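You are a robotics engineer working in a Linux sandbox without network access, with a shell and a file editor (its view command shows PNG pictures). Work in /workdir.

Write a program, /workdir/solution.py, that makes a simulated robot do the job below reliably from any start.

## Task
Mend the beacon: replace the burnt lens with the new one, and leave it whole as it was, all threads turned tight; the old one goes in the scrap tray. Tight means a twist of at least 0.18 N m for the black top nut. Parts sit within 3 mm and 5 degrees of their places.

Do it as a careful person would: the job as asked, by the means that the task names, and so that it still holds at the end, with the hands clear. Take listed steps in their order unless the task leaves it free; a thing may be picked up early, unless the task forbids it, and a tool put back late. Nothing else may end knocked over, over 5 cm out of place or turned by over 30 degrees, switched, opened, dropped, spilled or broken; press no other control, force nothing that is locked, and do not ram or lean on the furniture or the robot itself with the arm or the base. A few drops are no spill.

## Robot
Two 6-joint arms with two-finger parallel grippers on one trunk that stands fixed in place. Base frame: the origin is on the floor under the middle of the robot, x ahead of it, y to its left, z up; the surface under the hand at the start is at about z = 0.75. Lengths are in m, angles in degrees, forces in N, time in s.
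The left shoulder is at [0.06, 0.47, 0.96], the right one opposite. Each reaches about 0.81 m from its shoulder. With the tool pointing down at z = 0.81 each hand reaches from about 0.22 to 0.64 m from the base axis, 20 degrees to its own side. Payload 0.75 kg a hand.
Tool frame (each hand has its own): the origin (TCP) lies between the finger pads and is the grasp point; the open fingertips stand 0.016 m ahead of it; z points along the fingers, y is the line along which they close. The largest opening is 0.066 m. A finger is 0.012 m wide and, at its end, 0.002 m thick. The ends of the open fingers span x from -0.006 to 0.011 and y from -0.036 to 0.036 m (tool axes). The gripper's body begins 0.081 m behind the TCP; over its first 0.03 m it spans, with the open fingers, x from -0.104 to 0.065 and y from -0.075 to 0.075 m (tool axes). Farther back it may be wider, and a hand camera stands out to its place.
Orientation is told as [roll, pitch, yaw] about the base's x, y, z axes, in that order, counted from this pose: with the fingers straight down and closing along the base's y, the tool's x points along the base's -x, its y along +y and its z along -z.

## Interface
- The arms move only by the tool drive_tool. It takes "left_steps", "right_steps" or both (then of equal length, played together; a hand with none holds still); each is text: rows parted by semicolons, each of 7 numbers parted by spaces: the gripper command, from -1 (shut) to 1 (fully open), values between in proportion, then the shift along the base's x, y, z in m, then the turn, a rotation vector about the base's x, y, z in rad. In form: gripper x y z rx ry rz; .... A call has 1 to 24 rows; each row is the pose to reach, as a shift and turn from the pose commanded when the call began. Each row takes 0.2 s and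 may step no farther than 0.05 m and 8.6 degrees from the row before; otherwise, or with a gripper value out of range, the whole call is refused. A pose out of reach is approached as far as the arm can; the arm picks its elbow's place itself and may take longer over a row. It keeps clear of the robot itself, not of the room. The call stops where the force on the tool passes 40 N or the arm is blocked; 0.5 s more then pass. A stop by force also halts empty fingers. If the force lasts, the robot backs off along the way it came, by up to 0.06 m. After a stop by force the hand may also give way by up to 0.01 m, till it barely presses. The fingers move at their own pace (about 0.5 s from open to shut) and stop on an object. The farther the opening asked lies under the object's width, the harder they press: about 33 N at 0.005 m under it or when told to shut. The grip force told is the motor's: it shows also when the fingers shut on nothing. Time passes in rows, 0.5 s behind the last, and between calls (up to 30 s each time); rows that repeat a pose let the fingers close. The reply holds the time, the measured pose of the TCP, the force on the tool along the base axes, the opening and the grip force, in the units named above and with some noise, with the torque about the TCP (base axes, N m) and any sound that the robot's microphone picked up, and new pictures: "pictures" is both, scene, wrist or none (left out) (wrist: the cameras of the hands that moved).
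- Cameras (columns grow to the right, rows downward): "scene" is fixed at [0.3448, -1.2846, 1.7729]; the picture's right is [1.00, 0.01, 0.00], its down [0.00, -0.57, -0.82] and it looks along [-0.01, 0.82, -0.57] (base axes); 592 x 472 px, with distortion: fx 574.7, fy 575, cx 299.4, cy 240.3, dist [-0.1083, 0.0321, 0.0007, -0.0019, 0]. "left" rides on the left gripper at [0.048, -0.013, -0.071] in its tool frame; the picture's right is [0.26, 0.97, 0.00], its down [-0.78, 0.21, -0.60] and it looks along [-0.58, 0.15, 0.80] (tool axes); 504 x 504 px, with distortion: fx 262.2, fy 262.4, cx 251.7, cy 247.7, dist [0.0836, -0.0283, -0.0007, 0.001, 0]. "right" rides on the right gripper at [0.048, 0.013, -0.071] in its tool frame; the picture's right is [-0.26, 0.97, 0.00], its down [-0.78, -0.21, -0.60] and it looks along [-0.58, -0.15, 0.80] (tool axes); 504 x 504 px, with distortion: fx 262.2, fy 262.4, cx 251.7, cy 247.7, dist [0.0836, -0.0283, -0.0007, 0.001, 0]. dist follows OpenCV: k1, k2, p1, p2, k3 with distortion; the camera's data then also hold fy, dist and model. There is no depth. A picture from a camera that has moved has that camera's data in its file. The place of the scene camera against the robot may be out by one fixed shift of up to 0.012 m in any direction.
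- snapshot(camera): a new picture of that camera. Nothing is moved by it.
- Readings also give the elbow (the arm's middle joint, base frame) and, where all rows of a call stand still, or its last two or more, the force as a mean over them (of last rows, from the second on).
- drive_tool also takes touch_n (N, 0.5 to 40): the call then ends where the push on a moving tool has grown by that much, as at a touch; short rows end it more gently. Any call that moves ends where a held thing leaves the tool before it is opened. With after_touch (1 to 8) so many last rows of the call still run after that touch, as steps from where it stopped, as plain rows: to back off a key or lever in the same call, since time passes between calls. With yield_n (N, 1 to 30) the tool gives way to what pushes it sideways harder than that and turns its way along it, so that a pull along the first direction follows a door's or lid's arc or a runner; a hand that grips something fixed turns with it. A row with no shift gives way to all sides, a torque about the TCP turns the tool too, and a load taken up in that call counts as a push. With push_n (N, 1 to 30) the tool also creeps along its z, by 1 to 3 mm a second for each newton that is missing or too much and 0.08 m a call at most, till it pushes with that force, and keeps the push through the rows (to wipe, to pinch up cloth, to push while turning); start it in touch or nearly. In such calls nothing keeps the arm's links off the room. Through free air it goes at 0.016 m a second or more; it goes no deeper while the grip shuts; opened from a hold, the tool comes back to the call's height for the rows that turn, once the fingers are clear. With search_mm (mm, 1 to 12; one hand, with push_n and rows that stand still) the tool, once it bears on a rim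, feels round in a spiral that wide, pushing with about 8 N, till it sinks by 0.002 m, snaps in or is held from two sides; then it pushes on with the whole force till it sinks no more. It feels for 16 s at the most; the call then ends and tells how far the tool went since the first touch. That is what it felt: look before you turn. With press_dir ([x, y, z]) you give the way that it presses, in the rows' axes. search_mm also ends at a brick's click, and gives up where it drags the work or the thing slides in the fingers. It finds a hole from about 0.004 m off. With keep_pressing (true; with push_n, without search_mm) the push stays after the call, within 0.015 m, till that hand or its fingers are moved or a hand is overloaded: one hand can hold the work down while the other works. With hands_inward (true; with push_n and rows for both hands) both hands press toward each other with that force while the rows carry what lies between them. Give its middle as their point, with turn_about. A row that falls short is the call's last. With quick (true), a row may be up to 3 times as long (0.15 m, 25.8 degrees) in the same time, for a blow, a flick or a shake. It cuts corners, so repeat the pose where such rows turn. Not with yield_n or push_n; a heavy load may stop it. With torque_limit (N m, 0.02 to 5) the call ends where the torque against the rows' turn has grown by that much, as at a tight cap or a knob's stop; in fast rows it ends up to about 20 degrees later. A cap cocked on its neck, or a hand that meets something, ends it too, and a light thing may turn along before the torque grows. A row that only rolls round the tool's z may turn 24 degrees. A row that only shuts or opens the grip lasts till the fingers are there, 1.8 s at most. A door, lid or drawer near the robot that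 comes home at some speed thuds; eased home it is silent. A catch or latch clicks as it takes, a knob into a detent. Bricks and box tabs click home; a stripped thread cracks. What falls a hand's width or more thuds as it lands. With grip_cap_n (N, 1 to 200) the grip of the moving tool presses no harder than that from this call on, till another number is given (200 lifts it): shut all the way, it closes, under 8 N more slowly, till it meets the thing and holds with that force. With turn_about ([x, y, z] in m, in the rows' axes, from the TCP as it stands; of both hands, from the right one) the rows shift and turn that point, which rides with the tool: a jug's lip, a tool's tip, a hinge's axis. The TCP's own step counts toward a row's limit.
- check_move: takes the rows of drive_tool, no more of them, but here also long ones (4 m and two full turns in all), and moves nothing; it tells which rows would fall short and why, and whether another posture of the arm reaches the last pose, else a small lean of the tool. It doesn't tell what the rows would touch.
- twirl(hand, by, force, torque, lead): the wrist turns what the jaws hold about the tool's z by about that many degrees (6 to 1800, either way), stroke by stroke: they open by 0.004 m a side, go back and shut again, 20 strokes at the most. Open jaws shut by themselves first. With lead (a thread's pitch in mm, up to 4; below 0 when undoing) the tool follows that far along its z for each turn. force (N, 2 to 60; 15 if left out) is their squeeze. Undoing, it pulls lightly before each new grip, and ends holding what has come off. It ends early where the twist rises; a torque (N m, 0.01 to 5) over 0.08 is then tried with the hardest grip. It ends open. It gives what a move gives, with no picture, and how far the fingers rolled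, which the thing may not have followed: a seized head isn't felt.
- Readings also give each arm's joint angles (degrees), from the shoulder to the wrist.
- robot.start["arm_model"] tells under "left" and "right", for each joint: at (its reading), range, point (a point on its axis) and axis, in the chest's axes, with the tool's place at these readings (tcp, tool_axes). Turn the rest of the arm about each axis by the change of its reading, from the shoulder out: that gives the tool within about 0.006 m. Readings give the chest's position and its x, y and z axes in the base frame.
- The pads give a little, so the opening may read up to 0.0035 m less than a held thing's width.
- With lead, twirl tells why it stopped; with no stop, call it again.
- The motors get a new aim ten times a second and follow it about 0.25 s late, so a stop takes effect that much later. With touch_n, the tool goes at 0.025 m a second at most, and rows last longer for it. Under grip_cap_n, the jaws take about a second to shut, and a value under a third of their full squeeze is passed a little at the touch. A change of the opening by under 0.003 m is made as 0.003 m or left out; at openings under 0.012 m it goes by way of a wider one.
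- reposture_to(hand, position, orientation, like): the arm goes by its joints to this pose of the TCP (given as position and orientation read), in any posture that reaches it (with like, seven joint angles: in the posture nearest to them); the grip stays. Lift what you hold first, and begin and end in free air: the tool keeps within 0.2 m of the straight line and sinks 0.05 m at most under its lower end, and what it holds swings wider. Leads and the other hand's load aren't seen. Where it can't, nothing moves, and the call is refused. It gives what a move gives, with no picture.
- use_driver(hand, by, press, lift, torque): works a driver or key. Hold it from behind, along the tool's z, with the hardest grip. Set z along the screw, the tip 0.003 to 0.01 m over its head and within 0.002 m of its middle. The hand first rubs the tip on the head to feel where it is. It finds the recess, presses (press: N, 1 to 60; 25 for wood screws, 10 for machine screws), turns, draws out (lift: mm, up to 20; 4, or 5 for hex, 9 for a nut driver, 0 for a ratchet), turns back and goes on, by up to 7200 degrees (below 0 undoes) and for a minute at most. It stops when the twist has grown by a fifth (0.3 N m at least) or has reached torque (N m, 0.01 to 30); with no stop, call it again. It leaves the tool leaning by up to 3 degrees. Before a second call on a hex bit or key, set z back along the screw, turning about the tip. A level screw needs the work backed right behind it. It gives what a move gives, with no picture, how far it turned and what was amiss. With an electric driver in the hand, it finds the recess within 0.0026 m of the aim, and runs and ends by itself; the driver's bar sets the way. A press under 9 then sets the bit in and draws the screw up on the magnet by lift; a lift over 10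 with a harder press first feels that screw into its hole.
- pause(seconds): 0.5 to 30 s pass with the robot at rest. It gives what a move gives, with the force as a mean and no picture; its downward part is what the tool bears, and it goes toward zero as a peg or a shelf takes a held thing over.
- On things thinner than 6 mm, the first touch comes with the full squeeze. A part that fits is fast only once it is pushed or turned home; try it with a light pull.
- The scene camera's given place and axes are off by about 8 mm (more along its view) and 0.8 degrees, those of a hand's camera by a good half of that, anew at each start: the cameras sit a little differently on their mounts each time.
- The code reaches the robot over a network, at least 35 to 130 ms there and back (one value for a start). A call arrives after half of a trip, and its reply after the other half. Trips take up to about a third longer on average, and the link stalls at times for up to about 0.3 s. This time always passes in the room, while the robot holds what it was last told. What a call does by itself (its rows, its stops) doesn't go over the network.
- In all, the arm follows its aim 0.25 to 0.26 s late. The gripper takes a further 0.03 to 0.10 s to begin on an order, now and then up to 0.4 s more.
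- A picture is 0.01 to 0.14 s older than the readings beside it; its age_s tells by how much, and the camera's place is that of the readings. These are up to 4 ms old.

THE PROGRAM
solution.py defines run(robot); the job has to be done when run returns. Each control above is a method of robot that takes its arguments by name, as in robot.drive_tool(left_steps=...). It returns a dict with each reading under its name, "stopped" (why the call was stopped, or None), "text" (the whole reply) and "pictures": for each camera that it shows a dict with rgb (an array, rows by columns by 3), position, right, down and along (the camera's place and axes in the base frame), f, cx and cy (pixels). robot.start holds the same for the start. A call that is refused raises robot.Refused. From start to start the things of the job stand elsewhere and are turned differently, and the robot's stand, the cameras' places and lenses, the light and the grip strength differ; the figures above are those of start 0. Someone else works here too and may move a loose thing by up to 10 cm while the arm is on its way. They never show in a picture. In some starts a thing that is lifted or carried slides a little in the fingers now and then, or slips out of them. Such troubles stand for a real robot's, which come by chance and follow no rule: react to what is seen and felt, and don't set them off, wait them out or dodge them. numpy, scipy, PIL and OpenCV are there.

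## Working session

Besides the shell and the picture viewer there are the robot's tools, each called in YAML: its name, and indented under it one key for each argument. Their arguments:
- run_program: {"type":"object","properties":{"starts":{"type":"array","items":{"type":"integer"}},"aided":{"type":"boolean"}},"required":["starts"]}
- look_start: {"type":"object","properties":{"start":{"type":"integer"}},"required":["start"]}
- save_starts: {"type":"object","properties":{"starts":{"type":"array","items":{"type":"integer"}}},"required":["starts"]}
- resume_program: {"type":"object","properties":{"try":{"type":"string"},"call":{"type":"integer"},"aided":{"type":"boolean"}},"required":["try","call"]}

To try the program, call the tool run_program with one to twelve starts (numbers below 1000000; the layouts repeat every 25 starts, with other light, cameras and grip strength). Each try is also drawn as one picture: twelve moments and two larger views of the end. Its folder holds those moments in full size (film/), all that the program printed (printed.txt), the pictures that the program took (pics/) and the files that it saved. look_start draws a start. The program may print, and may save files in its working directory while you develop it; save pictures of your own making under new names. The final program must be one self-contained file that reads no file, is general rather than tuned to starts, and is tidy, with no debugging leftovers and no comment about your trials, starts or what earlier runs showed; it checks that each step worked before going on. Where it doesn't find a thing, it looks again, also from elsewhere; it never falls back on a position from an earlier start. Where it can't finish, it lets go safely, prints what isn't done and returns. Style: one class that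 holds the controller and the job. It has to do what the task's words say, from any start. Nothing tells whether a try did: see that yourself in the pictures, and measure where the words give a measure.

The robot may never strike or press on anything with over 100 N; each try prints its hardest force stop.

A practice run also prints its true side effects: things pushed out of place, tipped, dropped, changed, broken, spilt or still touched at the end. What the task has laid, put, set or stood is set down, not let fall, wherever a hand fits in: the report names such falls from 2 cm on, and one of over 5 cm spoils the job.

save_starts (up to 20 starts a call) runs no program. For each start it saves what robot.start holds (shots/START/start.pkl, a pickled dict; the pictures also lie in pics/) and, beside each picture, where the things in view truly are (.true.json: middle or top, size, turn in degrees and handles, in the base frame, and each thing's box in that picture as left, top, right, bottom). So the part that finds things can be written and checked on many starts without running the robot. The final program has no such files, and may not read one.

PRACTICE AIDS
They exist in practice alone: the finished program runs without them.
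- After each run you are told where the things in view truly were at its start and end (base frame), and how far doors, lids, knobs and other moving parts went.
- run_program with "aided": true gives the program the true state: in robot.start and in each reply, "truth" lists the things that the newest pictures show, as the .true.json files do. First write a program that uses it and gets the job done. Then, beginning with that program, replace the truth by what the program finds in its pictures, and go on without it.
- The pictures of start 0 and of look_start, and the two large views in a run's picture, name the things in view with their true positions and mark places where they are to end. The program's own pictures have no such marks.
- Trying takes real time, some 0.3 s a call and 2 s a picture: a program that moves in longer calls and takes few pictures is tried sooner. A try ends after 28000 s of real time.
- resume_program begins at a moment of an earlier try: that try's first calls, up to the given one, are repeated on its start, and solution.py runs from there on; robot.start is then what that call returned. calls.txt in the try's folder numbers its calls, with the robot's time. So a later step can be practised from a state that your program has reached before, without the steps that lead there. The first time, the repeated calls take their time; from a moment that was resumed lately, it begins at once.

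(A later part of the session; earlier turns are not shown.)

```bash
cd /workdir && cat dev/core.py
```

```text
import itertools
from types import SimpleNamespace

import cv2
import numpy as np
from scipy.spatial.transform import Rotation

HANDS = ("left", "right")
TABLE = 0.75
UP = np.array([0.0, 0.0, 1.0])
TOOL_DOWN = np.diag([-1.0, 1.0, -1.0])
JOINTS = [0, 1, 3, 4, 5, 6]
DEAD_BAND = np.radians([0.38, 0.65, 0.48, 0.12, 0.2, 0.2])

PLATE_HALF, PLATE_LOW, PLATE_TOP, FLANGE_R = 0.055, 0.002, 0.012, 0.030
LENS_R, ROD_R, ROD_TOP = 0.025, 0.003, 0.166
NUT_R, NECK_R, NECK_H = 0.0137, 0.008, 0.011
HEIGHT = {"green": 0.032, "burnt": 0.032, "new": 0.032, "red": 0.032, "sounder": 0.024, "nut": 0.022}
SOCKET_TOP = 0.036
FINGER_TIP = np.array([0.0033, 0.0, 0.016])
DARK, BRIGHT, COOL, ANY = range(4)


# ---- rigid motions

def pose(rotation=np.eye(3), position=(0, 0, 0)):
    out = np.eye(4)
    out[:3, :3], out[:3, 3] = rotation, position
    return out


def turn(vector):
    return Rotation.from_rotvec(vector).as_matrix()


def rotvec(rotation):
    return Rotation.from_matrix(rotation).as_rotvec()


def inverse(T):
    return pose(T[:3, :3].T, -T[:3, :3].T @ T[:3, 3])


def apply(T, points):
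    return points @ T[:3, :3].T + T[:3, 3]


def nudge(x):
    return pose(turn(x[3:6]), x[:3])


def gap(goal, T):
    """Shift and turn, along the outer frame's axes, that lead from T to goal."""
    return np.r_[goal[:3, 3] - T[:3, 3], rotvec(goal[:3, :3] @ T[:3, :3].T)]


def shifted(T, shift):
    return pose(T[:3, :3], T[:3, 3] + shift)


def unit(v):
    return v / (np.linalg.norm(v, axis=-1, keepdims=True) + 1e-12)


def jacobian(function, x, h=1e-5):
    y = function(x)
    return y, np.stack([(function(x + step) - y) / h for step in h * np.eye(len(x))], 1)


# ---- arm kinematics

def forward(arm, q):
    """Tool pose and its Jacobian at joint angles q."""
    R, p, axes, points = np.eye(3), np.zeros(3), [], []
    for axis, point, joint in zip(arm.axes, arm.points, turn(arm.axes * (q - arm.q0)[:, None])):
        axes.append(R @ axis)
        points.append(R @ point + p)
        p, R = p + R @ (point - joint @ point), R @ joint
    T = pose(R, p) @ arm.T0
    return T, np.vstack([np.cross(axes, T[:3, 3] - np.array(points)).T, np.transpose(axes)])


def backward(arm, goal, q):
    """Joint angles near q that bring the tool to goal."""
    for _ in range(40):
        T, J = forward(arm, q)
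        miss = gap(goal, T)
        if abs(miss).max() < 1e-5:
            break
        step = np.linalg.solve(J.T @ J + 1e-5 * np.eye(6), J.T @ miss)
        q = q + step * min(1, 0.3 / abs(step).max())
    return q


# ---- cameras

def make_view(picture):
    u, _, vt = np.linalg.svd(np.array([picture[k] for k in ("right", "down", "along")], float).T)
    return SimpleNamespace(
        T=pose(u @ vt, picture["position"]), f=np.array([picture["f"], picture["fy"]]),
        centre=np.array([picture["cx"], picture["cy"]]), dist=np.array(picture["dist"], float),
        image=cv2.GaussianBlur(np.asarray(picture["rgb"], np.float32), (0, 0), 0.7),
        blind=np.zeros(np.shape(picture["rgb"])[:2], bool))


def to_pixels(view, points):
    """Pixels of points given in the camera's frame."""
    a, b = np.moveaxis((points[..., :2] / np.maximum(points[..., 2:], 1e-3)).clip(-1.8, 1.8), -1, 0)
    k1, k2, p1, p2, k3 = view.dist
    r2 = np.minimum(a * a + b * b, 2.2)
    g = 1 + r2 * (k1 + r2 * (k2 + r2 * k3))
    return np.stack([a * g + 2 * p1 * a * b + p2 * (r2 + 2 * a * a),
                     b * g + 2 * p2 * a * b + p1 * (r2 + 2 * b * b)], -1) * view.f + view.centre


def to_rays(view, pixels):
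    flat = (np.array(pixels, float).reshape(-1, 1, 2) - view.centre) / view.f
    x = cv2.undistortPoints(flat, np.eye(3), view.dist).reshape(-1, 2)
    return unit(np.c_[x, np.ones(len(x))])


def colours(view, pixels):
    flat = pixels.reshape(len(pixels), -1, 2).astype(np.float32)
    out = cv2.remap(view.image, flat[..., 0], flat[..., 1], cv2.INTER_LINEAR, borderMode=cv2.BORDER_REPLICATE)
    return out.reshape(*pixels.shape[:-1], 3)


def in_sight(view, pixels):
    h, w = view.blind.shape
    x, y = pixels[..., 0], pixels[..., 1]
    return (x > 4) & (y > 4) & (x < w - 5) & (y < h - 5) & \
        ~view.blind[y.clip(0, h - 1).astype(int), x.clip(0, w - 1).astype(int)]


def cover(view, points, margin=3):
    """Marks the hull of these points (camera frame) as hiding what lies behind."""
    mask = np.zeros(view.blind.shape, np.uint8)
    cv2.fillConvexPoly(mask, cv2.convexHull(to_pixels(view, points).round().astype(np.int32)), 1)
    return cv2.dilate(mask, np.ones((2 * margin + 1,) * 2, np.uint8)) > 0


# ---- outlines: rows of point (3), tangent (3), outward direction (3), kind of contrast, group

def edge(points, tangent, outward, kind, group=0):
    out = np.empty((len(points), 11))
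    out[:, :3], out[:, 3:6], out[:, 6:9], out[:, 9], out[:, 10] = points, tangent, outward, kind, group
    return out


def ring(n):
    a = np.arange(n) * 2 * np.pi / n
    return np.c_[np.cos(a), np.sin(a), 0 * a]


def rim(r, z, eye, side, kind, group=0, n=48):
    out = ring(n)
    points = r * out + z * UP
    facing = (unit((eye - points)[:, :2]) * out[:, :2]).sum(1)
    chosen = {"near": facing > 0.15, "far": facing < -0.1, "all": facing < 2}[side]
    return edge(points, np.cross(UP, out), out, kind, group)[chosen]


def flanks(r, low, high, eye, kind, group=0, n=6):
    reach = np.hypot(*eye[:2])
    a = np.repeat(np.arctan2(eye[1], eye[0]) + np.array([-1, 1]) * np.arccos(r / max(reach, r)), n)
    out = np.c_[np.cos(a), np.sin(a), 0 * a]
    rows = edge(r * out + np.tile(np.linspace(low, high, n), 2)[:, None] * UP, UP, out, kind, group)
    return rows if reach > 1.1 * r else rows[:0]


def square(half, low, high, eye, kind, group=0, n=16):
    sides = []
    for out in ring(4):
        along = np.cross(UP, out)
        points = half * (out + np.linspace(-0.86, 0.86, n)[:, None] * along)
        sides.append(edge(points + (low if eye @ out > half else high) * UP, along, out, kind, group))
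    return np.vstack(sides)


def unhidden(edges, eye, cylinders):
    """The edge points that none of the cylinders (radius, low, high; all about z) hides."""
    p = edges[:, :3]
    d = eye - p
    dz = np.where(abs(d[:, 2]) < 1e-9, 1e-9, d[:, 2])
    nearest = -(p[:, :2] * d[:, :2]).sum(1) / ((d[:, :2] ** 2).sum(1) + 1e-12)
    free = np.ones(len(p), bool)
    for r, low, high in cylinders:
        a, b = (low + 3e-4 - p[:, 2]) / dz, (high - 3e-4 - p[:, 2]) / dz
        first, last = np.maximum(np.minimum(a, b), 0), np.minimum(np.maximum(a, b), 1)
        passes = np.linalg.norm(p[:, :2] + np.clip(nearest, first, last)[:, None] * d[:, :2], axis=1)
        own = (np.hypot(p[:, 0], p[:, 1]) < r + 1e-4) & (p[:, 2] > low - 1e-3) & (p[:, 2] < high + 1e-3)
        free &= (last <= first) | (passes > np.where(own, r - 2e-4, r + 1.5e-3))
    return edges[free]


def finger_outline(width):
    """The straight edges that both fingers show to their hand's camera, in the tool frame."""
    lines = (((-0.00155, 0.0, 0.016), (-0.364, 0.101, -1), np.linspace(0.002, 0.060, 20), (-1, -1, 0)),
             ((-0.00155, 0.0, 0.016), (1, 0, 0), np.linspace(0.002, 0.0077, 6), (0, -1, 1)),
             ((0.00816, 0.00203, 0.016), (0.203, 0.430, -1), np.linspace(0.003, 0.036, 14), (1, 1, 1)))
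    return np.vstack([edge((start + steps[:, None] * along + [0, width / 2, 0]) * side, along * side, out * side, DARK)
                      for side in np.array([[1, 1, 1], [1, -1, 1]]) for start, along, steps, out in lines])


def finger_hulls(width):
    corners = np.array([(-0.002, 0, 0.016), (0.0085, 0, 0.016), (0.0085, 0.002, 0.016), (-0.026, 0.007, -0.052),
                        (0.021, 0.006, -0.045), (0.021, 0.03, -0.042), (-0.026, 0.03, -0.052)]) + [0, width / 2, 0]
    return corners, corners * [1, -1, 1]


def seat_height(stack):
    return SOCKET_TOP + sum(HEIGHT[name] for name in stack)


def beacon_outline(stack):
    """The beacon with these parts on its rod."""
    top = seat_height([name for name in stack if name != "nut"])

    def outline(eye):
        edges = [square(PLATE_HALF, PLATE_LOW, PLATE_TOP, eye, COOL, 0), rim(FLANGE_R, PLATE_TOP, eye, "all", DARK, 1),
                 flanks(LENS_R, SOCKET_TOP + 0.004, top - 0.004, eye, ANY, 2, n=10)]
        solids = [(LENS_R, PLATE_TOP, top)]
        if "sounder" in stack:
            edges += [rim(LENS_R, top, eye, "far", BRIGHT, 3),
                      rim(LENS_R, top - HEIGHT["sounder"], eye, "near", BRIGHT, 4)]
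        else:
            edges.append(rim(LENS_R, top, eye, "all", DARK, 3))
        if "nut" in stack:
            edges += [rim(NUT_R, top + HEIGHT["nut"], eye, "far", DARK, 5), rim(NUT_R, top + NECK_H, eye, "near", DARK, 6)]
            solids += [(NUT_R + 3e-4, top + NECK_H, top + HEIGHT["nut"]), (NECK_R, top, top + NECK_H)]
        else:
            solids.append((ROD_R, top, ROD_TOP))
        return unhidden(np.vstack(edges), eye, solids)
    return outline


# ---- fitting outlines to a picture

def project(view, T, edges):
    """Pixels and outward normals of edges; T leads from their frame to the camera's."""
    at, ahead, outside = (to_pixels(view, apply(T, edges[:, :3] + 1e-4 * d)) for d in (0, edges[:, 3:6], edges[:, 6:9]))
    normals = unit((ahead - at)[:, ::-1] * [1, -1])
    return at, normals * np.sign(((outside - at) * normals).sum(1))[:, None]


def contrast(inside, outside, kind):
    a, b = inside.mean(-1), outside.mean(-1)
    level = (a + b) / 2 + 25
    warmer = (outside[..., 0] - outside[..., 2]) / (b + 25) - (inside[..., 0] - inside[..., 2]) / (a + 25)
    change = np.sqrt(((outside - inside) ** 2).mean(-1))
    return np.choose(kind.astype(int), [(b - a) / level, (a - b) / level, warmer, change / level])


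def find_edges(view, at, normals, kind, reach):
    """How far along each normal the matching edge lies, and how clear it is."""
    s = np.arange(-reach - 2, reach + 2.01, 0.5)
    line = at[:, None] + s[:, None] * normals[:, None]
    across = (normals[:, ::-1] * [1, -1])[:, None]
    profile = sum(colours(view, line + k * across) for k in (-1, 0, 1)) / 3
    g, s = contrast(profile[:, :-4], profile[:, 4:], kind[:, None]), s[2:-2]
    peaks = np.zeros_like(g)
    peaks[:, 1:-1] = np.where((g[:, 1:-1] >= g[:, :-2]) & (g[:, 1:-1] > g[:, 2:]), g[:, 1:-1], 0)
    best = np.argmax(np.minimum(peaks, 0.25 + 0.1 * peaks) * np.exp(-0.5 * (s / reach) ** 2), 1)
    rows = np.arange(len(at))
    near = profile[rows[:, None], (best[:, None] + np.arange(-3, 8)).clip(0, profile.shape[1] - 1)]
    step = near[:, -1] - near[:, 0]
    share = (((near - near[:, :1]) * step[:, None]).sum(-1) / ((step ** 2).sum(-1)[:, None] + 1e-6)).clip(0, 1)
    return s[best] + 2.75 - 0.5 * share.sum(1), peaks[rows, best]


def fit(view, outline, T, spread, reaches=(8, 5, 3, 2, 2)):
    """Moves the pose T (thing to camera), within spread, till the outline lies on the picture's edges."""
    x, prior = np.zeros(6), np.diag(np.asarray(spread, float) ** -2)
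    for reach in reaches:
        now = T @ nudge(x)
        edges = outline(inverse(now)[:3, 3])
        at, normals = project(view, now, edges)
        seen = in_sight(view, at)
        if seen.sum() < 12:
            return SimpleNamespace(T=T, score=0.0, count=0, share=0.0)
        edges, at, normals = edges[seen], at[seen], normals[seen]
        offset, clear = find_edges(view, at, normals, edges[:, 9], reach)
        found, trust = at + offset[:, None] * normals, np.clip(clear / 0.12, 0, 1) * (clear > 0.03)
        miss, J = jacobian(lambda x: ((to_pixels(view, apply(T @ nudge(x), edges[:, :3])) - found) * normals).sum(1), x)
        step = np.zeros(6)
        for i in range(6):
            weight = 4 * trust / (1 + ((miss + J @ step) / max(0.6, reach * 0.6 ** (i + 1))) ** 2) ** 2
            information = J.T @ (J * weight[:, None])
            step = -np.linalg.solve(information + prior, J.T @ (weight * miss) + prior @ x)
        x = x + step
    miss = miss + J @ step
    good = (abs(miss) < 1.2) & (trust > 0.3)
    return SimpleNamespace(T=T @ nudge(x), score=good.mean(), count=good.sum(), share=seen.mean(),
                           covariance=np.linalg.inv(information + prior), edges=edges, good=good, miss=miss)


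def best_shift(view, T, edges, shifts):
    """Of the shifts (camera frame), the one that lays the edges best on the picture, and its merit."""
    at, normals = project(view, T, edges)
    at = to_pixels(view, apply(T, edges[:, :3])[:, None] + shifts)
    normals = 2.0 * normals[:, None]
    merit = contrast(colours(view, at - normals), colours(view, at + normals), edges[:, 9:10]).clip(-0.1, 0.3)
    merit = np.where(in_sight(view, at), merit, 0.05).mean(0)
    return shifts[merit.argmax()], merit.max()


def grid(*axes):
    return np.stack(np.meshgrid(*axes, indexing="ij"), -1).reshape(-1, len(axes))


def swing_onto(view, T, edges, span, depths=(1.0,)):
    """Turns the pose about the camera, by up to span pixels, to where its edges match best."""
    middle = apply(T, edges[:, :3].mean(0))
    steps = np.arange(-span, span + 1, 2.0) * middle[2] / view.f[0]
    flat = np.c_[grid(steps, steps), np.zeros(len(steps) ** 2)]
    shift, merit = best_shift(view, T, edges, np.vstack([(middle + flat) * k - middle for k in depths]))
    swing = pose(turn(np.cross(unit(middle), unit(middle + shift))))
    return swing @ shifted(T, unit(middle) * (np.linalg.norm(middle + shift) - np.linalg.norm(middle))), merit


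def tool_rotation(heading, lean=0.0):
    """Fingers down, the camera looking toward heading; lean swings the fingertips that way."""
    return turn(heading * UP) @ turn([0, -lean, 0]) @ TOOL_DOWN


class BeaconRepair:
    def __init__(self, robot):
        self.robot = robot
        self.arms = {hand: self.make_arm(hand) for hand in HANDS}
        self.read(robot.start)
        # Per arm six joint offsets and a shift of its foot, then the beacon's x, y and turn.
        self.state = np.zeros(21)
        spread = np.r_[np.radians([1.2, 1.0, 1.2, 3.0, 2.5, 3.0]), 0.004, 0.004, 0.004]
        self.covariance = np.diag(np.r_[spread, spread, 0.05, 0.05, 0.5] ** 2)
        self.beacon_foot = TABLE
        self.stack = ["green", "burnt", "red", "sounder", "nut"]

    def make_arm(self, hand):
        start = self.robot.start
        model, chest = start["arm_model"][hand], np.array(start["chest position"])
        u, _, vt = np.linalg.svd(np.array(model["tool_axes"]).T)
        T0 = pose(u @ vt, chest + model["tcp"])
        first = 9 * HANDS.index(hand)
        return SimpleNamespace(
            hand=hand, q0=np.radians(model["at"])[JOINTS], limits=np.radians(model["range"])[JOINTS],
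            points=np.array(model["point"])[JOINTS] + chest, axes=unit(np.array(model["axis"])[JOINTS]), T0=T0,
            mount=inverse(T0) @ make_view(start["pictures"][hand]).T, errors=slice(first, first + 9),
            slack=np.zeros(6), grip=1.0, held=None)

    # ---- readings and the calibrated arm

    def read(self, reply):
        for hand, arm in self.arms.items():
            rotation = Rotation.from_euler("xyz", reply[f"{hand}_orientation"], degrees=True).as_matrix()
            q = np.radians(reply[f"{hand}_joint angles"])[JOINTS]
            T, J = forward(arm, q)
            weight = np.r_[[1e4] * 3, [2e3] * 3]
            miss = weight * gap(pose(rotation @ TOOL_DOWN, reply[f"{hand}_position"]), T)
            J = weight[:, None] * J
            arm.q = q + np.linalg.solve(J.T @ J + 500.0 ** 2 * np.eye(6), J.T @ miss)
            arm.width, arm.force = reply[f"{hand}_width"], np.array(reply[f"{hand}_contact_force"])
        return reply

    def tool(self, arm, q=None, state=None):
        """Where the tool truly is at joint readings q."""
        errors = (self.state if state is None else state)[arm.errors]
        return shifted(forward(arm, (arm.q if q is None else q) + errors[:6])[0], errors[6:])

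    def joints_for(self, arm, goal, q=None):
        errors = self.state[arm.errors]
        return backward(arm, shifted(goal, -errors[6:]), (arm.q if q is None else q) + errors[:6]) - errors[:6]

    def beacon(self, state=None):
        x, y, yaw = (self.state if state is None else state)[18:]
        return pose(turn(yaw * UP), [x, y, self.beacon_foot])

    # ---- moving

    def drive(self, arm, track, grip=None, **options):
        """Sends the joints along track, each led by its dead band so that friction doesn't hold it back."""
        if grip is not None:
            arm.grip = grip
        for first in range(0, len(track), 24):
            before, slack, last, rows = arm.q, arm.slack, arm.q, []
            origin = forward(arm, before + slack)[0]
            for q in track[first:first + 24]:
                way = np.where(abs(q - last) > 2e-4, np.sign(q - last), 0)
                slack = np.where(way != 0, way * np.maximum(0.85 * DEAD_BAND, way * slack), slack)
                last = np.where(way != 0, q, last)
                rows.append(np.r_[arm.grip, gap(forward(arm, last + slack)[0], origin)])
            text = ";".join(" ".join(f"{v:.5f}" for v in row) for row in rows)
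            reply = self.read(self.robot.drive_tool(**{f"{arm.hand}_steps": text}, **options))
            moved, lag = arm.q - before, last + slack - arm.q
            slid = (abs(moved) > np.radians(0.1)) & (moved * slack > 0)
            arm.slack = np.where(slid, np.sign(moved) * DEAD_BAND, lag.clip(-0.75 * DEAD_BAND, 0.75 * DEAD_BAND))
            if reply["stopped"]:
                break
        return reply

    def line(self, arm, goal, pace=0.025):
        """Joint track that takes the tool straight to goal, easing in and out."""
        start, end = self.tool(arm), self.joints_for(arm, goal)
        n = int(1.5 * max(np.linalg.norm(gap(goal, start)[:3]) / pace, np.linalg.norm(end - arm.q) / 0.09)) + 1
        track = []
        for t in np.linspace(0, 1, n + 1)[1:]:
            t = t * t * (3 - 2 * t)
            q = arm.q + t * (end - arm.q)
            position = start[:3, 3] + t * (goal[:3, 3] - start[:3, 3])
            track.append(self.joints_for(arm, pose(self.tool(arm, q)[:3, :3], position), q))
        return track

    def move(self, arm, goal, pace=0.025, **options):
        return self.drive(arm, self.line(arm, goal, pace), **options)

    def settle(self, arm, goal, point=FINGER_TIP, within=0.0005, tries=8):
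        """Trims the pose till point (tool frame) is within reach of its place, moving as few joints as will do."""
        weight = np.r_[1, 1, 0.4, 0.03, 0.03, 0.015]
        at = pose(position=point)
        for _ in range(tries):
            miss, J = jacobian(lambda q: weight * gap(goal @ at, self.tool(arm, q) @ at), arm.q)
            if np.linalg.norm(miss) < within:
                return True
            plans = []
            for chosen in itertools.product((False, True), repeat=6):
                if any(chosen):
                    step = np.zeros(6)
                    step[list(chosen)] = -np.linalg.lstsq(J[:, chosen], miss, rcond=None)[0]
                    scatter = np.where(step * arm.slack > 0, 0.12, 0.2) * DEAD_BAND * chosen + 0.1 * abs(step)
                    plans.append((((miss + J @ step) ** 2).sum() + ((J * scatter) ** 2).sum(), step))
            self.drive(arm, [arm.q + min(plans, key=lambda plan: plan[0])[1]])
        return np.linalg.norm(weight * gap(goal @ at, self.tool(arm) @ at)) < within

    def set_grip(self, arm, grip, **options):
        return self.drive(arm, [arm.q] * 3, grip=grip, **options)

    # ---- looking

    def calibrate_camera(self, arm, view):
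        """Finds how the camera sits on its mount from the outline of the fingers."""
        edges, T = finger_outline(arm.width), inverse(arm.mount)
        across, deep = np.arange(-0.012, 0.0121, 0.001), np.arange(-0.021, 0.0211, 0.0015)
        shift, _ = best_shift(view, T, edges[edges[:, 2] > -0.01], grid(across, across, deep) @ T[:3, :3].T)
        result = fit(view, lambda eye: edges, shifted(T, shift), [0.004] * 3 + [0.005] * 3)
        if result.score > 0.7:
            arm.mount = inverse(result.T)
        return result

    def hand_view(self, arm, picture):
        view = make_view(picture)
        view.arm, view.q, view.T = arm, arm.q, self.tool(arm) @ arm.mount
        for hull in finger_hulls(arm.width):
            view.blind |= cover(view, apply(inverse(arm.mount), hull))
        return view

    def look(self, arm):
        return self.hand_view(arm, self.robot.snapshot(camera=arm.hand)["pictures"][arm.hand])

    def see_beacon(self, view, span=0, yaws=(0,)):
        outline = beacon_outline(self.stack)
        guesses = [(inverse(view.T) @ self.beacon() @ pose(turn(yaw * UP)), 0) for yaw in yaws]
        if span:
            guesses = [swing_onto(view, T, outline(inverse(T)[:3, 3]), span, (0.94, 1, 1.06)) for T, _ in guesses]
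        T = max(guesses, key=lambda guess: guess[1])[0]
        return fit(view, outline, T, [0.02] * 3 + [0.1] * 3, (10, 8, 5, 3, 2, 2))

    def learn(self, view, seen):
        """Refines the arm's errors and the beacon's place from a fit of the beacon."""
        def miss(state):
            expected = inverse(self.tool(view.arm, view.q, state) @ view.arm.mount) @ self.beacon(state)
            return gap(inverse(seen.T) @ expected, np.eye(4))
        noise = 4 * seen.covariance + np.diag([3e-4] * 3 + [1e-3] * 3) ** 2
        state = self.state
        for _ in range(3):
            y, H = jacobian(miss, state)
            gain = self.covariance @ H.T @ np.linalg.inv(H @ self.covariance @ H.T + noise)
            state = self.state - gain @ (y + H @ (self.state - state))
        self.state, self.covariance = state, self.covariance - gain @ H @ self.covariance
        view.T = self.tool(view.arm, view.q) @ view.arm.mount
        return miss(state)
```

```bash
cd /workdir && cat dev/dbg.py dev/e5.py dev/e6.py dev/t8.py; ls runs; cat summ.py
```

```text
# ======== development harness
import pickle, os, sys, traceback
np.set_printoptions(suppress=True, precision=2, linewidth=220, floatmode='fixed', sign=' ')
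LOG = open('dev.txt', 'w')
def log(*a): print(*a, file=LOG, flush=True)
class Rec:
    def __init__(s, robot): s.r = robot; s.start = robot.start; s.Refused = robot.Refused; s.log = [('start', {}, robot.start)]; s.n = 0; s.truth = {}
    def __getattr__(s, name):
        if name.startswith('__'): raise AttributeError(name)
        def f(**k):
            s.n += 1
            o = getattr(s.r, name)(**k); s.log.append((name, k, o))
            for t in o.get('truth', []): s.truth[t['name']] = t
            extra = [l for l in o['text'].split('\n') if not l.startswith(('left', 'right', 'chest', 't:', 'taken', 'truth'))]
            if extra or name not in ('drive_tool', 'snapshot'): log(f'   #{s.n} {name}', {a: b for a, b in k.items() if 'steps' not in a}, extra)
            return o
        return f
def overlay(view, fits, name, k=2):
    im = cv2.resize((255 * (view.image.clip(0, 255) / 255.) ** .75).astype(np.uint8), None, fx=k, fy=k, interpolation=cv2.INTER_CUBIC)
    for f in fits:
        if f is None or not hasattr(f, 'edges'): continue
        for a, g in zip(to_pixels(view, apply(f.T, f.edges[:, :3])), f.good):
            cv2.circle(im, tuple(np.round((a + .5) * k - .5).astype(int)), 1, (0, 255, 255) if g else (255, 0, 255), -1)
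    os.makedirs('ov', exist_ok=True); cv2.imwrite(f'ov/{name}.jpg', im[..., ::-1])
def mm(x): return np.asarray(x) * ([1e3] * 3 + [57.3] * 3)[:len(x)]
def wrap(body):
    def run(robot):
        r = Rec(robot)
        if 'arm_model' in robot.start: j = BeaconRepair(r)
        else:
            j = BeaconRepair.__new__(BeaconRepair); j.__dict__.update(pickle.load(open(RESUME, 'rb'))); j.robot = r
            j.read(r.pause(seconds=0.5))
        try: body(r, j)
        except Exception: log(traceback.format_exc())
        finally:
            pickle.dump(r.log, open('log.pkl', 'wb')); save(j, 'job.pkl'); log('calls', r.n)
    return run
def save(j, name): pickle.dump({k: v for k, v in j.__dict__.items() if k != 'robot'}, open(name, 'wb'))
def run(robot):
    r=Rec(robot); j=BeaconRepair(r)
    def tr(names=('nut','base','sounder')): log('   T',[(t['name'][-6:],t['centre'],t['yaw'],t['tilt']) for t in r.truth.values() if any(n in t['name'] for n in names)])
    try:
        for h,a in j.arms.items():
            f=j.calibrate_camera(a,make_view(robot.start['pictures'][h])); log(h,f.score,a.mount[:3,3]*1e3)
        b={t['name']:t for t in robot.start['truth']}['beacon base']; j.state[18:]=[*b['centre'][:2],np.radians(b['yaw'])]
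        a=j.arms['left']; o=j.arms['right']
        j.move(o,pose(tool_rotation(0),[.33,-.27,1.05]))
        def see(span=0):
            v=j.look(a); f=j.see_beacon(v,span); overlay(v,[f],r.n)
            log(r.n,'score %.2f'%f.score,mm(j.learn(v,f)) if f.score>.6 else '',np.degrees(j.state[:6]),j.state[6:9]*1e3,mm(j.state[18:]))
        def at(z,hd=0,lean=0,d=(0,0)): return pose(tool_rotation(hd,lean),j.beacon()[:3,3]+[*d,z])
        def go(T,**k):
            n=r.n; j.move(a,T); e=mm(gap(T,j.tool(a))); ok=j.settle(a,T,**k); log('  go',e,'->',mm(gap(T,j.tool(a))),ok,r.n-n)
        go(at(.28),within=.003); see(40)
        go(at(.24,-.9,d=(.03,.03))); see(10)
        go(at(.21,.5,.2)); see(10)
        go(at(.21)); see()
        go(at(.178)); see(); tr()
        for i in range(8):
            o=j.read(r.twirl(hand='left',by=-360,force=20,lead=-1.0)); log(mm(gap(j.tool(a),at(.178))),a.width,a.force,o['left_torque'],o['left_finger_force'])
            j.look(a); tr()
            if o['left_finger_force']>3: break
        r.snapshot(camera='scene')
    except Exception: log(traceback.format_exc())
    finally:
        pickle.dump(r.log,open('log.pkl','wb')); j.robot=None; pickle.dump(j.__dict__,open('job.pkl','wb')); log('calls',r.n)
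def body(r,j):
    rng=np.random.default_rng(0)
    for h,sg in (('left',1),('right',-1)):
        a=j.arms[h]; j.move(j.arms['right' if sg>0 else 'left'],pose(tool_rotation(0),[.33,-.27*sg,1.05]))
        for i in range(8):
            T=pose(tool_rotation(rng.uniform(-1,1)),[rng.uniform(.3,.42),sg*rng.uniform(.06,.15),rng.uniform(1.0,1.02)])
            j.move(a,T); es=[]
            for k in range(8):
                e=gap(T@pose(position=FINGER_TIP),j.tool(a)@pose(position=FINGER_TIP)); es.append(np.linalg.norm(e[:2])*1e3)
                if j.settle(a,T,tries=1,within=.0004) : break
            log(h,np.array(es),mm(gap(T@pose(position=FINGER_TIP),j.tool(a)@pose(position=FINGER_TIP))))
run=wrap(body)
import sys,glob,pickle; sys.path.insert(0,'dev')
from core import *
np.set_printoptions(suppress=True,precision=2,linewidth=200,floatmode='fixed',sign=' ')
L=pickle.load(open(sys.argv[1]+'/log.pkl','rb')); h=sys.argv[2]
j=BeaconRepair(SimpleNamespace(start=L[0][2])); a=j.arms[h]; cmd=a.T0.copy(); qc=a.q0
for i,(n,k,o) in enumerate(L):
    if n=='drive_tool' and h+'_steps' in k and i<int(sys.argv[4]):
        r=np.array(k[h+'_steps'].split(';')[-1].split(),float)
        cmd=pose(turn(r[4:])@cmd[:3,:3],cmd[:3,3]+r[1:4]); q0=a.q; j.read(o); q=backward(a,cmd,a.q)
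        if i>=int(sys.argv[3]): print(i,'cmd',np.degrees(q-qc),'moved',np.degrees(a.q-q0),'lag',np.degrees(q-a.q))
        qc=q
003_start9
004_start18
004_start2
004_start6
004_start8
005_start9
006_start9
007_start28
007_start9
import json,pickle
for s in range(25):
    T={}
    for c in ['scene','left','right']:
        for t in json.load(open(f'shots/{s}/pics/000_{c}.true.json'))['things']:
            T[t['name']+(str(t.get('centre')) if t['name'] in('hard drive',) else '')]=t
    d=pickle.load(open(f'shots/{s}/start.pkl','rb'))
    print('==',s, d['left_position'],d['right_position'],d['chest position'], d['pictures']['scene']['position'],d['pictures']['scene']['along'])
    for n,t in T.items():
        if any(k in n for k in ['lens','beacon','nut','sounder','scrap tray']):
            print('   ',n,t.get('centre'),t.get('size'),t.get('yaw'))
    print('    other:',[(n[:18],t.get('centre',t.get('top'))[:2]) for n,t in T.items() if not any(k in n for k in ['lens','beacon','nut','sounder','scrap'])])
```

```bash
cd /workdir && cat runs/006_start9/dev.txt | tail -50; ls runs/006_start9 runs/006_start9/pics; python summ.py | grep -v other | head -30
```

```text
left 0.7375 [ 54.54 -11.30 -84.73]
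right 0.974025974025974 [ 43.54  11.54 -62.74]
  go [ 0.40 -2.00  5.21 -0.80  0.60 -0.10] -> [-1.30  0.70  0.11 -0.10  1.10 -0.10] True 2
5 score 0.96 [ 0.00 -0.01 -0.05 -0.01 -0.00 -0.00] [-0.05  0.15  0.11  3.20 -0.59  0.02] [ 0.05  0.05 -0.53] [  281.01    98.68 -1411.54]
  go [ 1.45 -1.65 -1.40 -0.20 -1.40  0.45] -> [-0.04 -0.42  0.21  0.05 -0.30  0.49] True 9
15 score 0.92 [ 0.05 -0.18 -0.56  0.02  0.18  0.04] [-0.15 -0.29  0.40  3.09 -0.34 -1.22] [ 0.05  0.03 -1.85] [  281.22   101.93 -1432.61]
  go [ 0.33  0.67  2.85 -0.01 -0.08 -0.18] -> [-0.06  0.04 -0.38  0.25  0.29 -0.08] True 5
21 score 0.92 [-0.09  0.21 -0.09 -0.05 -0.10  0.06] [ 0.18 -1.23  1.91  3.14 -0.99 -0.29] [ 0.08  0.01 -0.79] [  276.53   103.68 -1422.25]
  go [ 0.31  2.18 -1.85  0.73 -1.16 -0.47] -> [-0.81  1.87  0.07 -0.59  0.21 -0.18] False 9
31 score 0.96 [ 0.05 -0.06 -0.92 -0.01  0.01 -0.04] [ 0.13 -1.20  1.93  3.12 -1.02 -0.21] [ 0.08  0.01 -0.89] [  276.94   103.91 -1419.86]
  go [ 2.42 -1.96  0.97 -0.03 -0.57 -0.11] -> [-0.77  0.43  1.50  1.49 -0.53 -0.05] False 9
41 score 0.92 [ 0.06 -0.09 -0.63  0.05  0.05 -0.03] [ 0.14 -1.11  1.76  3.10 -0.92 -0.22] [ 0.07  0.01 -1.41] [  277.28   103.69 -1419.80]
   T [('n base', [0.289, 0.106, 0.833], -80.0, 0), ('ounder', [0.289, 0.106, 0.894], -80.0, 0), ('op nut', [0.289, 0.106, 0.917], -80.0, 0)]
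   #42 twirl {'hand': 'left', 'by': -360, 'force': 20, 'lead': -1.0} ['fingers rolled: -360.0', 'strokes: 4']
[ 2.55 -0.31 -1.43 -1.13  0.60 -1.70] 0.0408 [ 0.50 -0.10 -0.40] [0.02, 0.01, 0.0] 0.1
   T [('n base', [0.289, 0.106, 0.833], -80.0, 0), ('ounder', [0.289, 0.106, 0.894], -80.0, 0), ('op nut', [0.289, 0.106, 0.918], -78.0, 0)]
   #44 twirl {'hand': 'left', 'by': -360, 'force': 20, 'lead': -1.0} ['fingers rolled: -360.0', 'strokes: 4']
[ 0.26 -0.28 -4.12 -1.34  0.47 -2.46] 0.0408 [ 0.80 -1.40 -0.10] [0.01, 0.05, 0.07] 0.0
   T [('n base', [0.289, 0.106, 0.833], -80.0, 0), ('ounder', [0.289, 0.105, 0.894], -80.0, 0), ('op nut', [0.289, 0.106, 0.919], -78.0, 0)]
   #46 twirl {'hand': 'left', 'by': -360, 'force': 20, 'lead': -1.0} ['fingers rolled: -360.0', 'strokes: 4']
[ 0.78 -0.24 -3.57 -1.51  0.64 -4.36] 0.0408 [ 1.40 -0.90 -0.80] [0.03, 0.01, -0.01] 0.1
   T [('n base', [0.289, 0.106, 0.833], -80.0, 0), ('ounder', [0.289, 0.105, 0.894], -80.0, 0), ('op nut', [0.289, 0.106, 0.92], -80.0, 0)]
   #48 twirl {'hand': 'left', 'by': -360, 'force': 20, 'lead': -1.0} ['fingers rolled: -360.0', 'strokes: 4']
[ 0.17 -0.19 -4.10 -1.48  0.50 -6.25] 0.0403 [-0.20 -0.30  0.80] [0.02, 0.01, 0.0] 0.1
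   T [('n base', [0.289, 0.106, 0.833], -80.0, 0), ('ounder', [0.289, 0.105, 0.894], -80.0, 0), ('op nut', [0.289, 0.106, 0.921], -82.0, 0)]
   #50 twirl {'hand': 'left', 'by': -360, 'force': 20, 'lead': -1.0} ['fingers rolled: -360.0', 'strokes: 4']
[ 0.27 -0.24 -6.42 -1.24  0.35 -7.94] 0.0382 [ 0.10 -1.40 -0.20] [0.05, 0.03, 0.05] 0.2
   T [('n base', [0.288, 0.106, 0.833], -79.0, 0), ('ounder', [0.288, 0.106, 0.894], -79.0, 0), ('op nut', [0.288, 0.106, 0.922], -83.0, 0)]
   #52 twirl {'hand': 'left', 'by': -360, 'force': 20, 'lead': -1.0} ['fingers rolled: -360.0', 'strokes: 4']
[  1.17  -0.30  -5.70  -1.31   0.39 -10.15] 0.0372 [ 1.30 -0.80  0.50] [-0.03, 0.0, 0.03] 0.0
   T [('n base', [0.288, 0.106, 0.833], -79.0, 0), ('ounder', [0.288, 0.106, 0.894], -79.0, 0), ('op nut', [0.288, 0.106, 0.923], -85.0, 0)]
   #54 twirl {'hand': 'left', 'by': -360, 'force': 20, 'lead': -1.0} ['fingers rolled: -360.0', 'strokes: 4']
[  1.62   0.18  -2.28  -0.98   0.32 -11.68] 0.0367 [-0.20 -0.50 -0.70] [-0.04, 0.05, -0.01] 0.0
   T [('n base', [0.288, 0.106, 0.833], -79.0, 0), ('ounder', [0.288, 0.106, 0.894], -79.0, 0), ('op nut', [0.288, 0.106, 0.923], -87.0, 0)]
   #56 twirl {'hand': 'left', 'by': -360, 'force': 20, 'lead': -1.0} ['fingers rolled: -360.0', 'strokes: 4']
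[  0.18   1.41  -1.82  -0.67  -0.24 -13.07] 0.0384 [-0.50  0.70 -0.40] [-0.01, -0.03, -0.01] 0.1
   T [('n base', [0.288, 0.106, 0.833], -79.0, 0), ('ounder', [0.288, 0.106, 0.894], -79.0, 0), ('op nut', [0.289, 0.106, 0.923], -86.0, 0)]
calls 58
runs/006_start9:
calls.txt
dev.txt
film
film.png
job.pkl
log.pkl
ov
pics
printed.txt
solution.py

runs/006_start9/pics:
000_left.json
000_left.png
000_right.json
000_right.png
000_scene.json
000_scene.png
006_left.json
006_left.png
019_left.json
019_left.png
026_left.json
026_left.png
038_left.json
038_left.png
049_left.json
049_left.png
052_left.json
052_left.png
055_left.json
055_left.png
058_left.json
058_left.png
061_left.json
061_left.png
064_left.json
064_left.png
067_left.json
067_left.png
070_left.json
070_left.png
073_left.json
073_left.png
074_scene.json
074_scene.png
== 0 [0.323, 0.1454, 1.0263] [0.3188, -0.1528, 1.0268] [0.0001, 0.0, 0.9599] [ 0.3448 -1.2846  1.7729] [-0.006   0.8247 -0.5656]
    beacon base [0.427, -0.008, 0.833] [0.11, 0.11, 0.166] -82.0
    green lens [0.427, -0.008, 0.802] [0.05, 0.05, 0.032] -82.0
    new lens [0.496, 0.155, 0.766] [0.05, 0.05, 0.032] -100.0
    red lens [0.427, -0.008, 0.866] [0.05, 0.05, 0.032] -82.0
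    white sounder [0.427, -0.008, 0.894] [0.05, 0.05, 0.024] -82.0
    black top nut [0.427, -0.008, 0.917] [0.028, 0.028, 0.022] -82.0
    burnt lens [0.427, -0.008, 0.834] [0.05, 0.05, 0.032] -82.0
    scrap tray [0.437, -0.159, 0.764] [0.12, 0.12, 0.028] -86.0
== 1 [0.335, 0.1131, 1.0257] [0.3164, -0.1572, 1.0267] [0.0, 0.0, 0.9601] [0.1511 0.6156 1.2096] [ 0.1427 -0.8959 -0.4208]
    beacon base [0.357, 0.035, 0.863] [0.11, 0.11, 0.166] -69.0
    green lens [0.357, 0.035, 0.832] [0.05, 0.05, 0.032] -69.0
    new lens [0.357, 0.044, 0.766] [0.05, 0.05, 0.032] -68.0
    red lens [0.357, 0.035, 0.896] [0.05, 0.05, 0.032] -69.0
    white sounder [0.357, 0.035, 0.924] [0.05, 0.05, 0.024] -69.0
    black top nut [0.357, 0.035, 0.947] [0.028, 0.028, 0.022] -69.0
    burnt lens [0.357, 0.035, 0.864] [0.05, 0.05, 0.032] -69.0
    scrap tray [0.354, -0.247, 0.764] [0.12, 0.12, 0.028] -80.0
== 2 [0.3063, 0.2863, 1.1542] [0.2879, -0.0083, 1.0634] [0.0001, -0.0002, 0.96] [ 0.1609 -0.9449  1.4086] [ 0.0108  0.884  -0.4674]
    beacon base [0.29, 0.099, 0.833] [0.11, 0.11, 0.166] -65.0
    green lens [0.29, 0.099, 0.802] [0.05, 0.05, 0.032] -65.0
    new lens [0.272, 0.286, 0.766] [0.05, 0.05, 0.032] -74.0
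    red lens [0.29, 0.099, 0.866] [0.05, 0.05, 0.032] -65.0
    white sounder [0.29, 0.099, 0.894] [0.05, 0.05, 0.024] -65.0
    black top nut [0.29, 0.099, 0.917] [0.028, 0.028, 0.022] -65.0
    burnt lens [0.29, 0.099, 0.834] [0.05, 0.05, 0.032] -65.0
    scrap tray [0.257, -0.097, 0.764] [0.12, 0.12, 0.028] -90.0
== 3 [0.3666, 0.2009, 1.0269] [0.3269, -0.1335, 1.0265] [-0.0001, 0.0, 0.9601] [-0.3234 -0.8488  1.5323] [ 0.5411  0.6909 -0.4794]
    beacon base [0.36, 0.066, 0.833] [0.11, 0.11, 0.166] -85.0
    green lens [0.36, 0.066, 0.802] [0.05, 0.05, 0.032] -85.0
```

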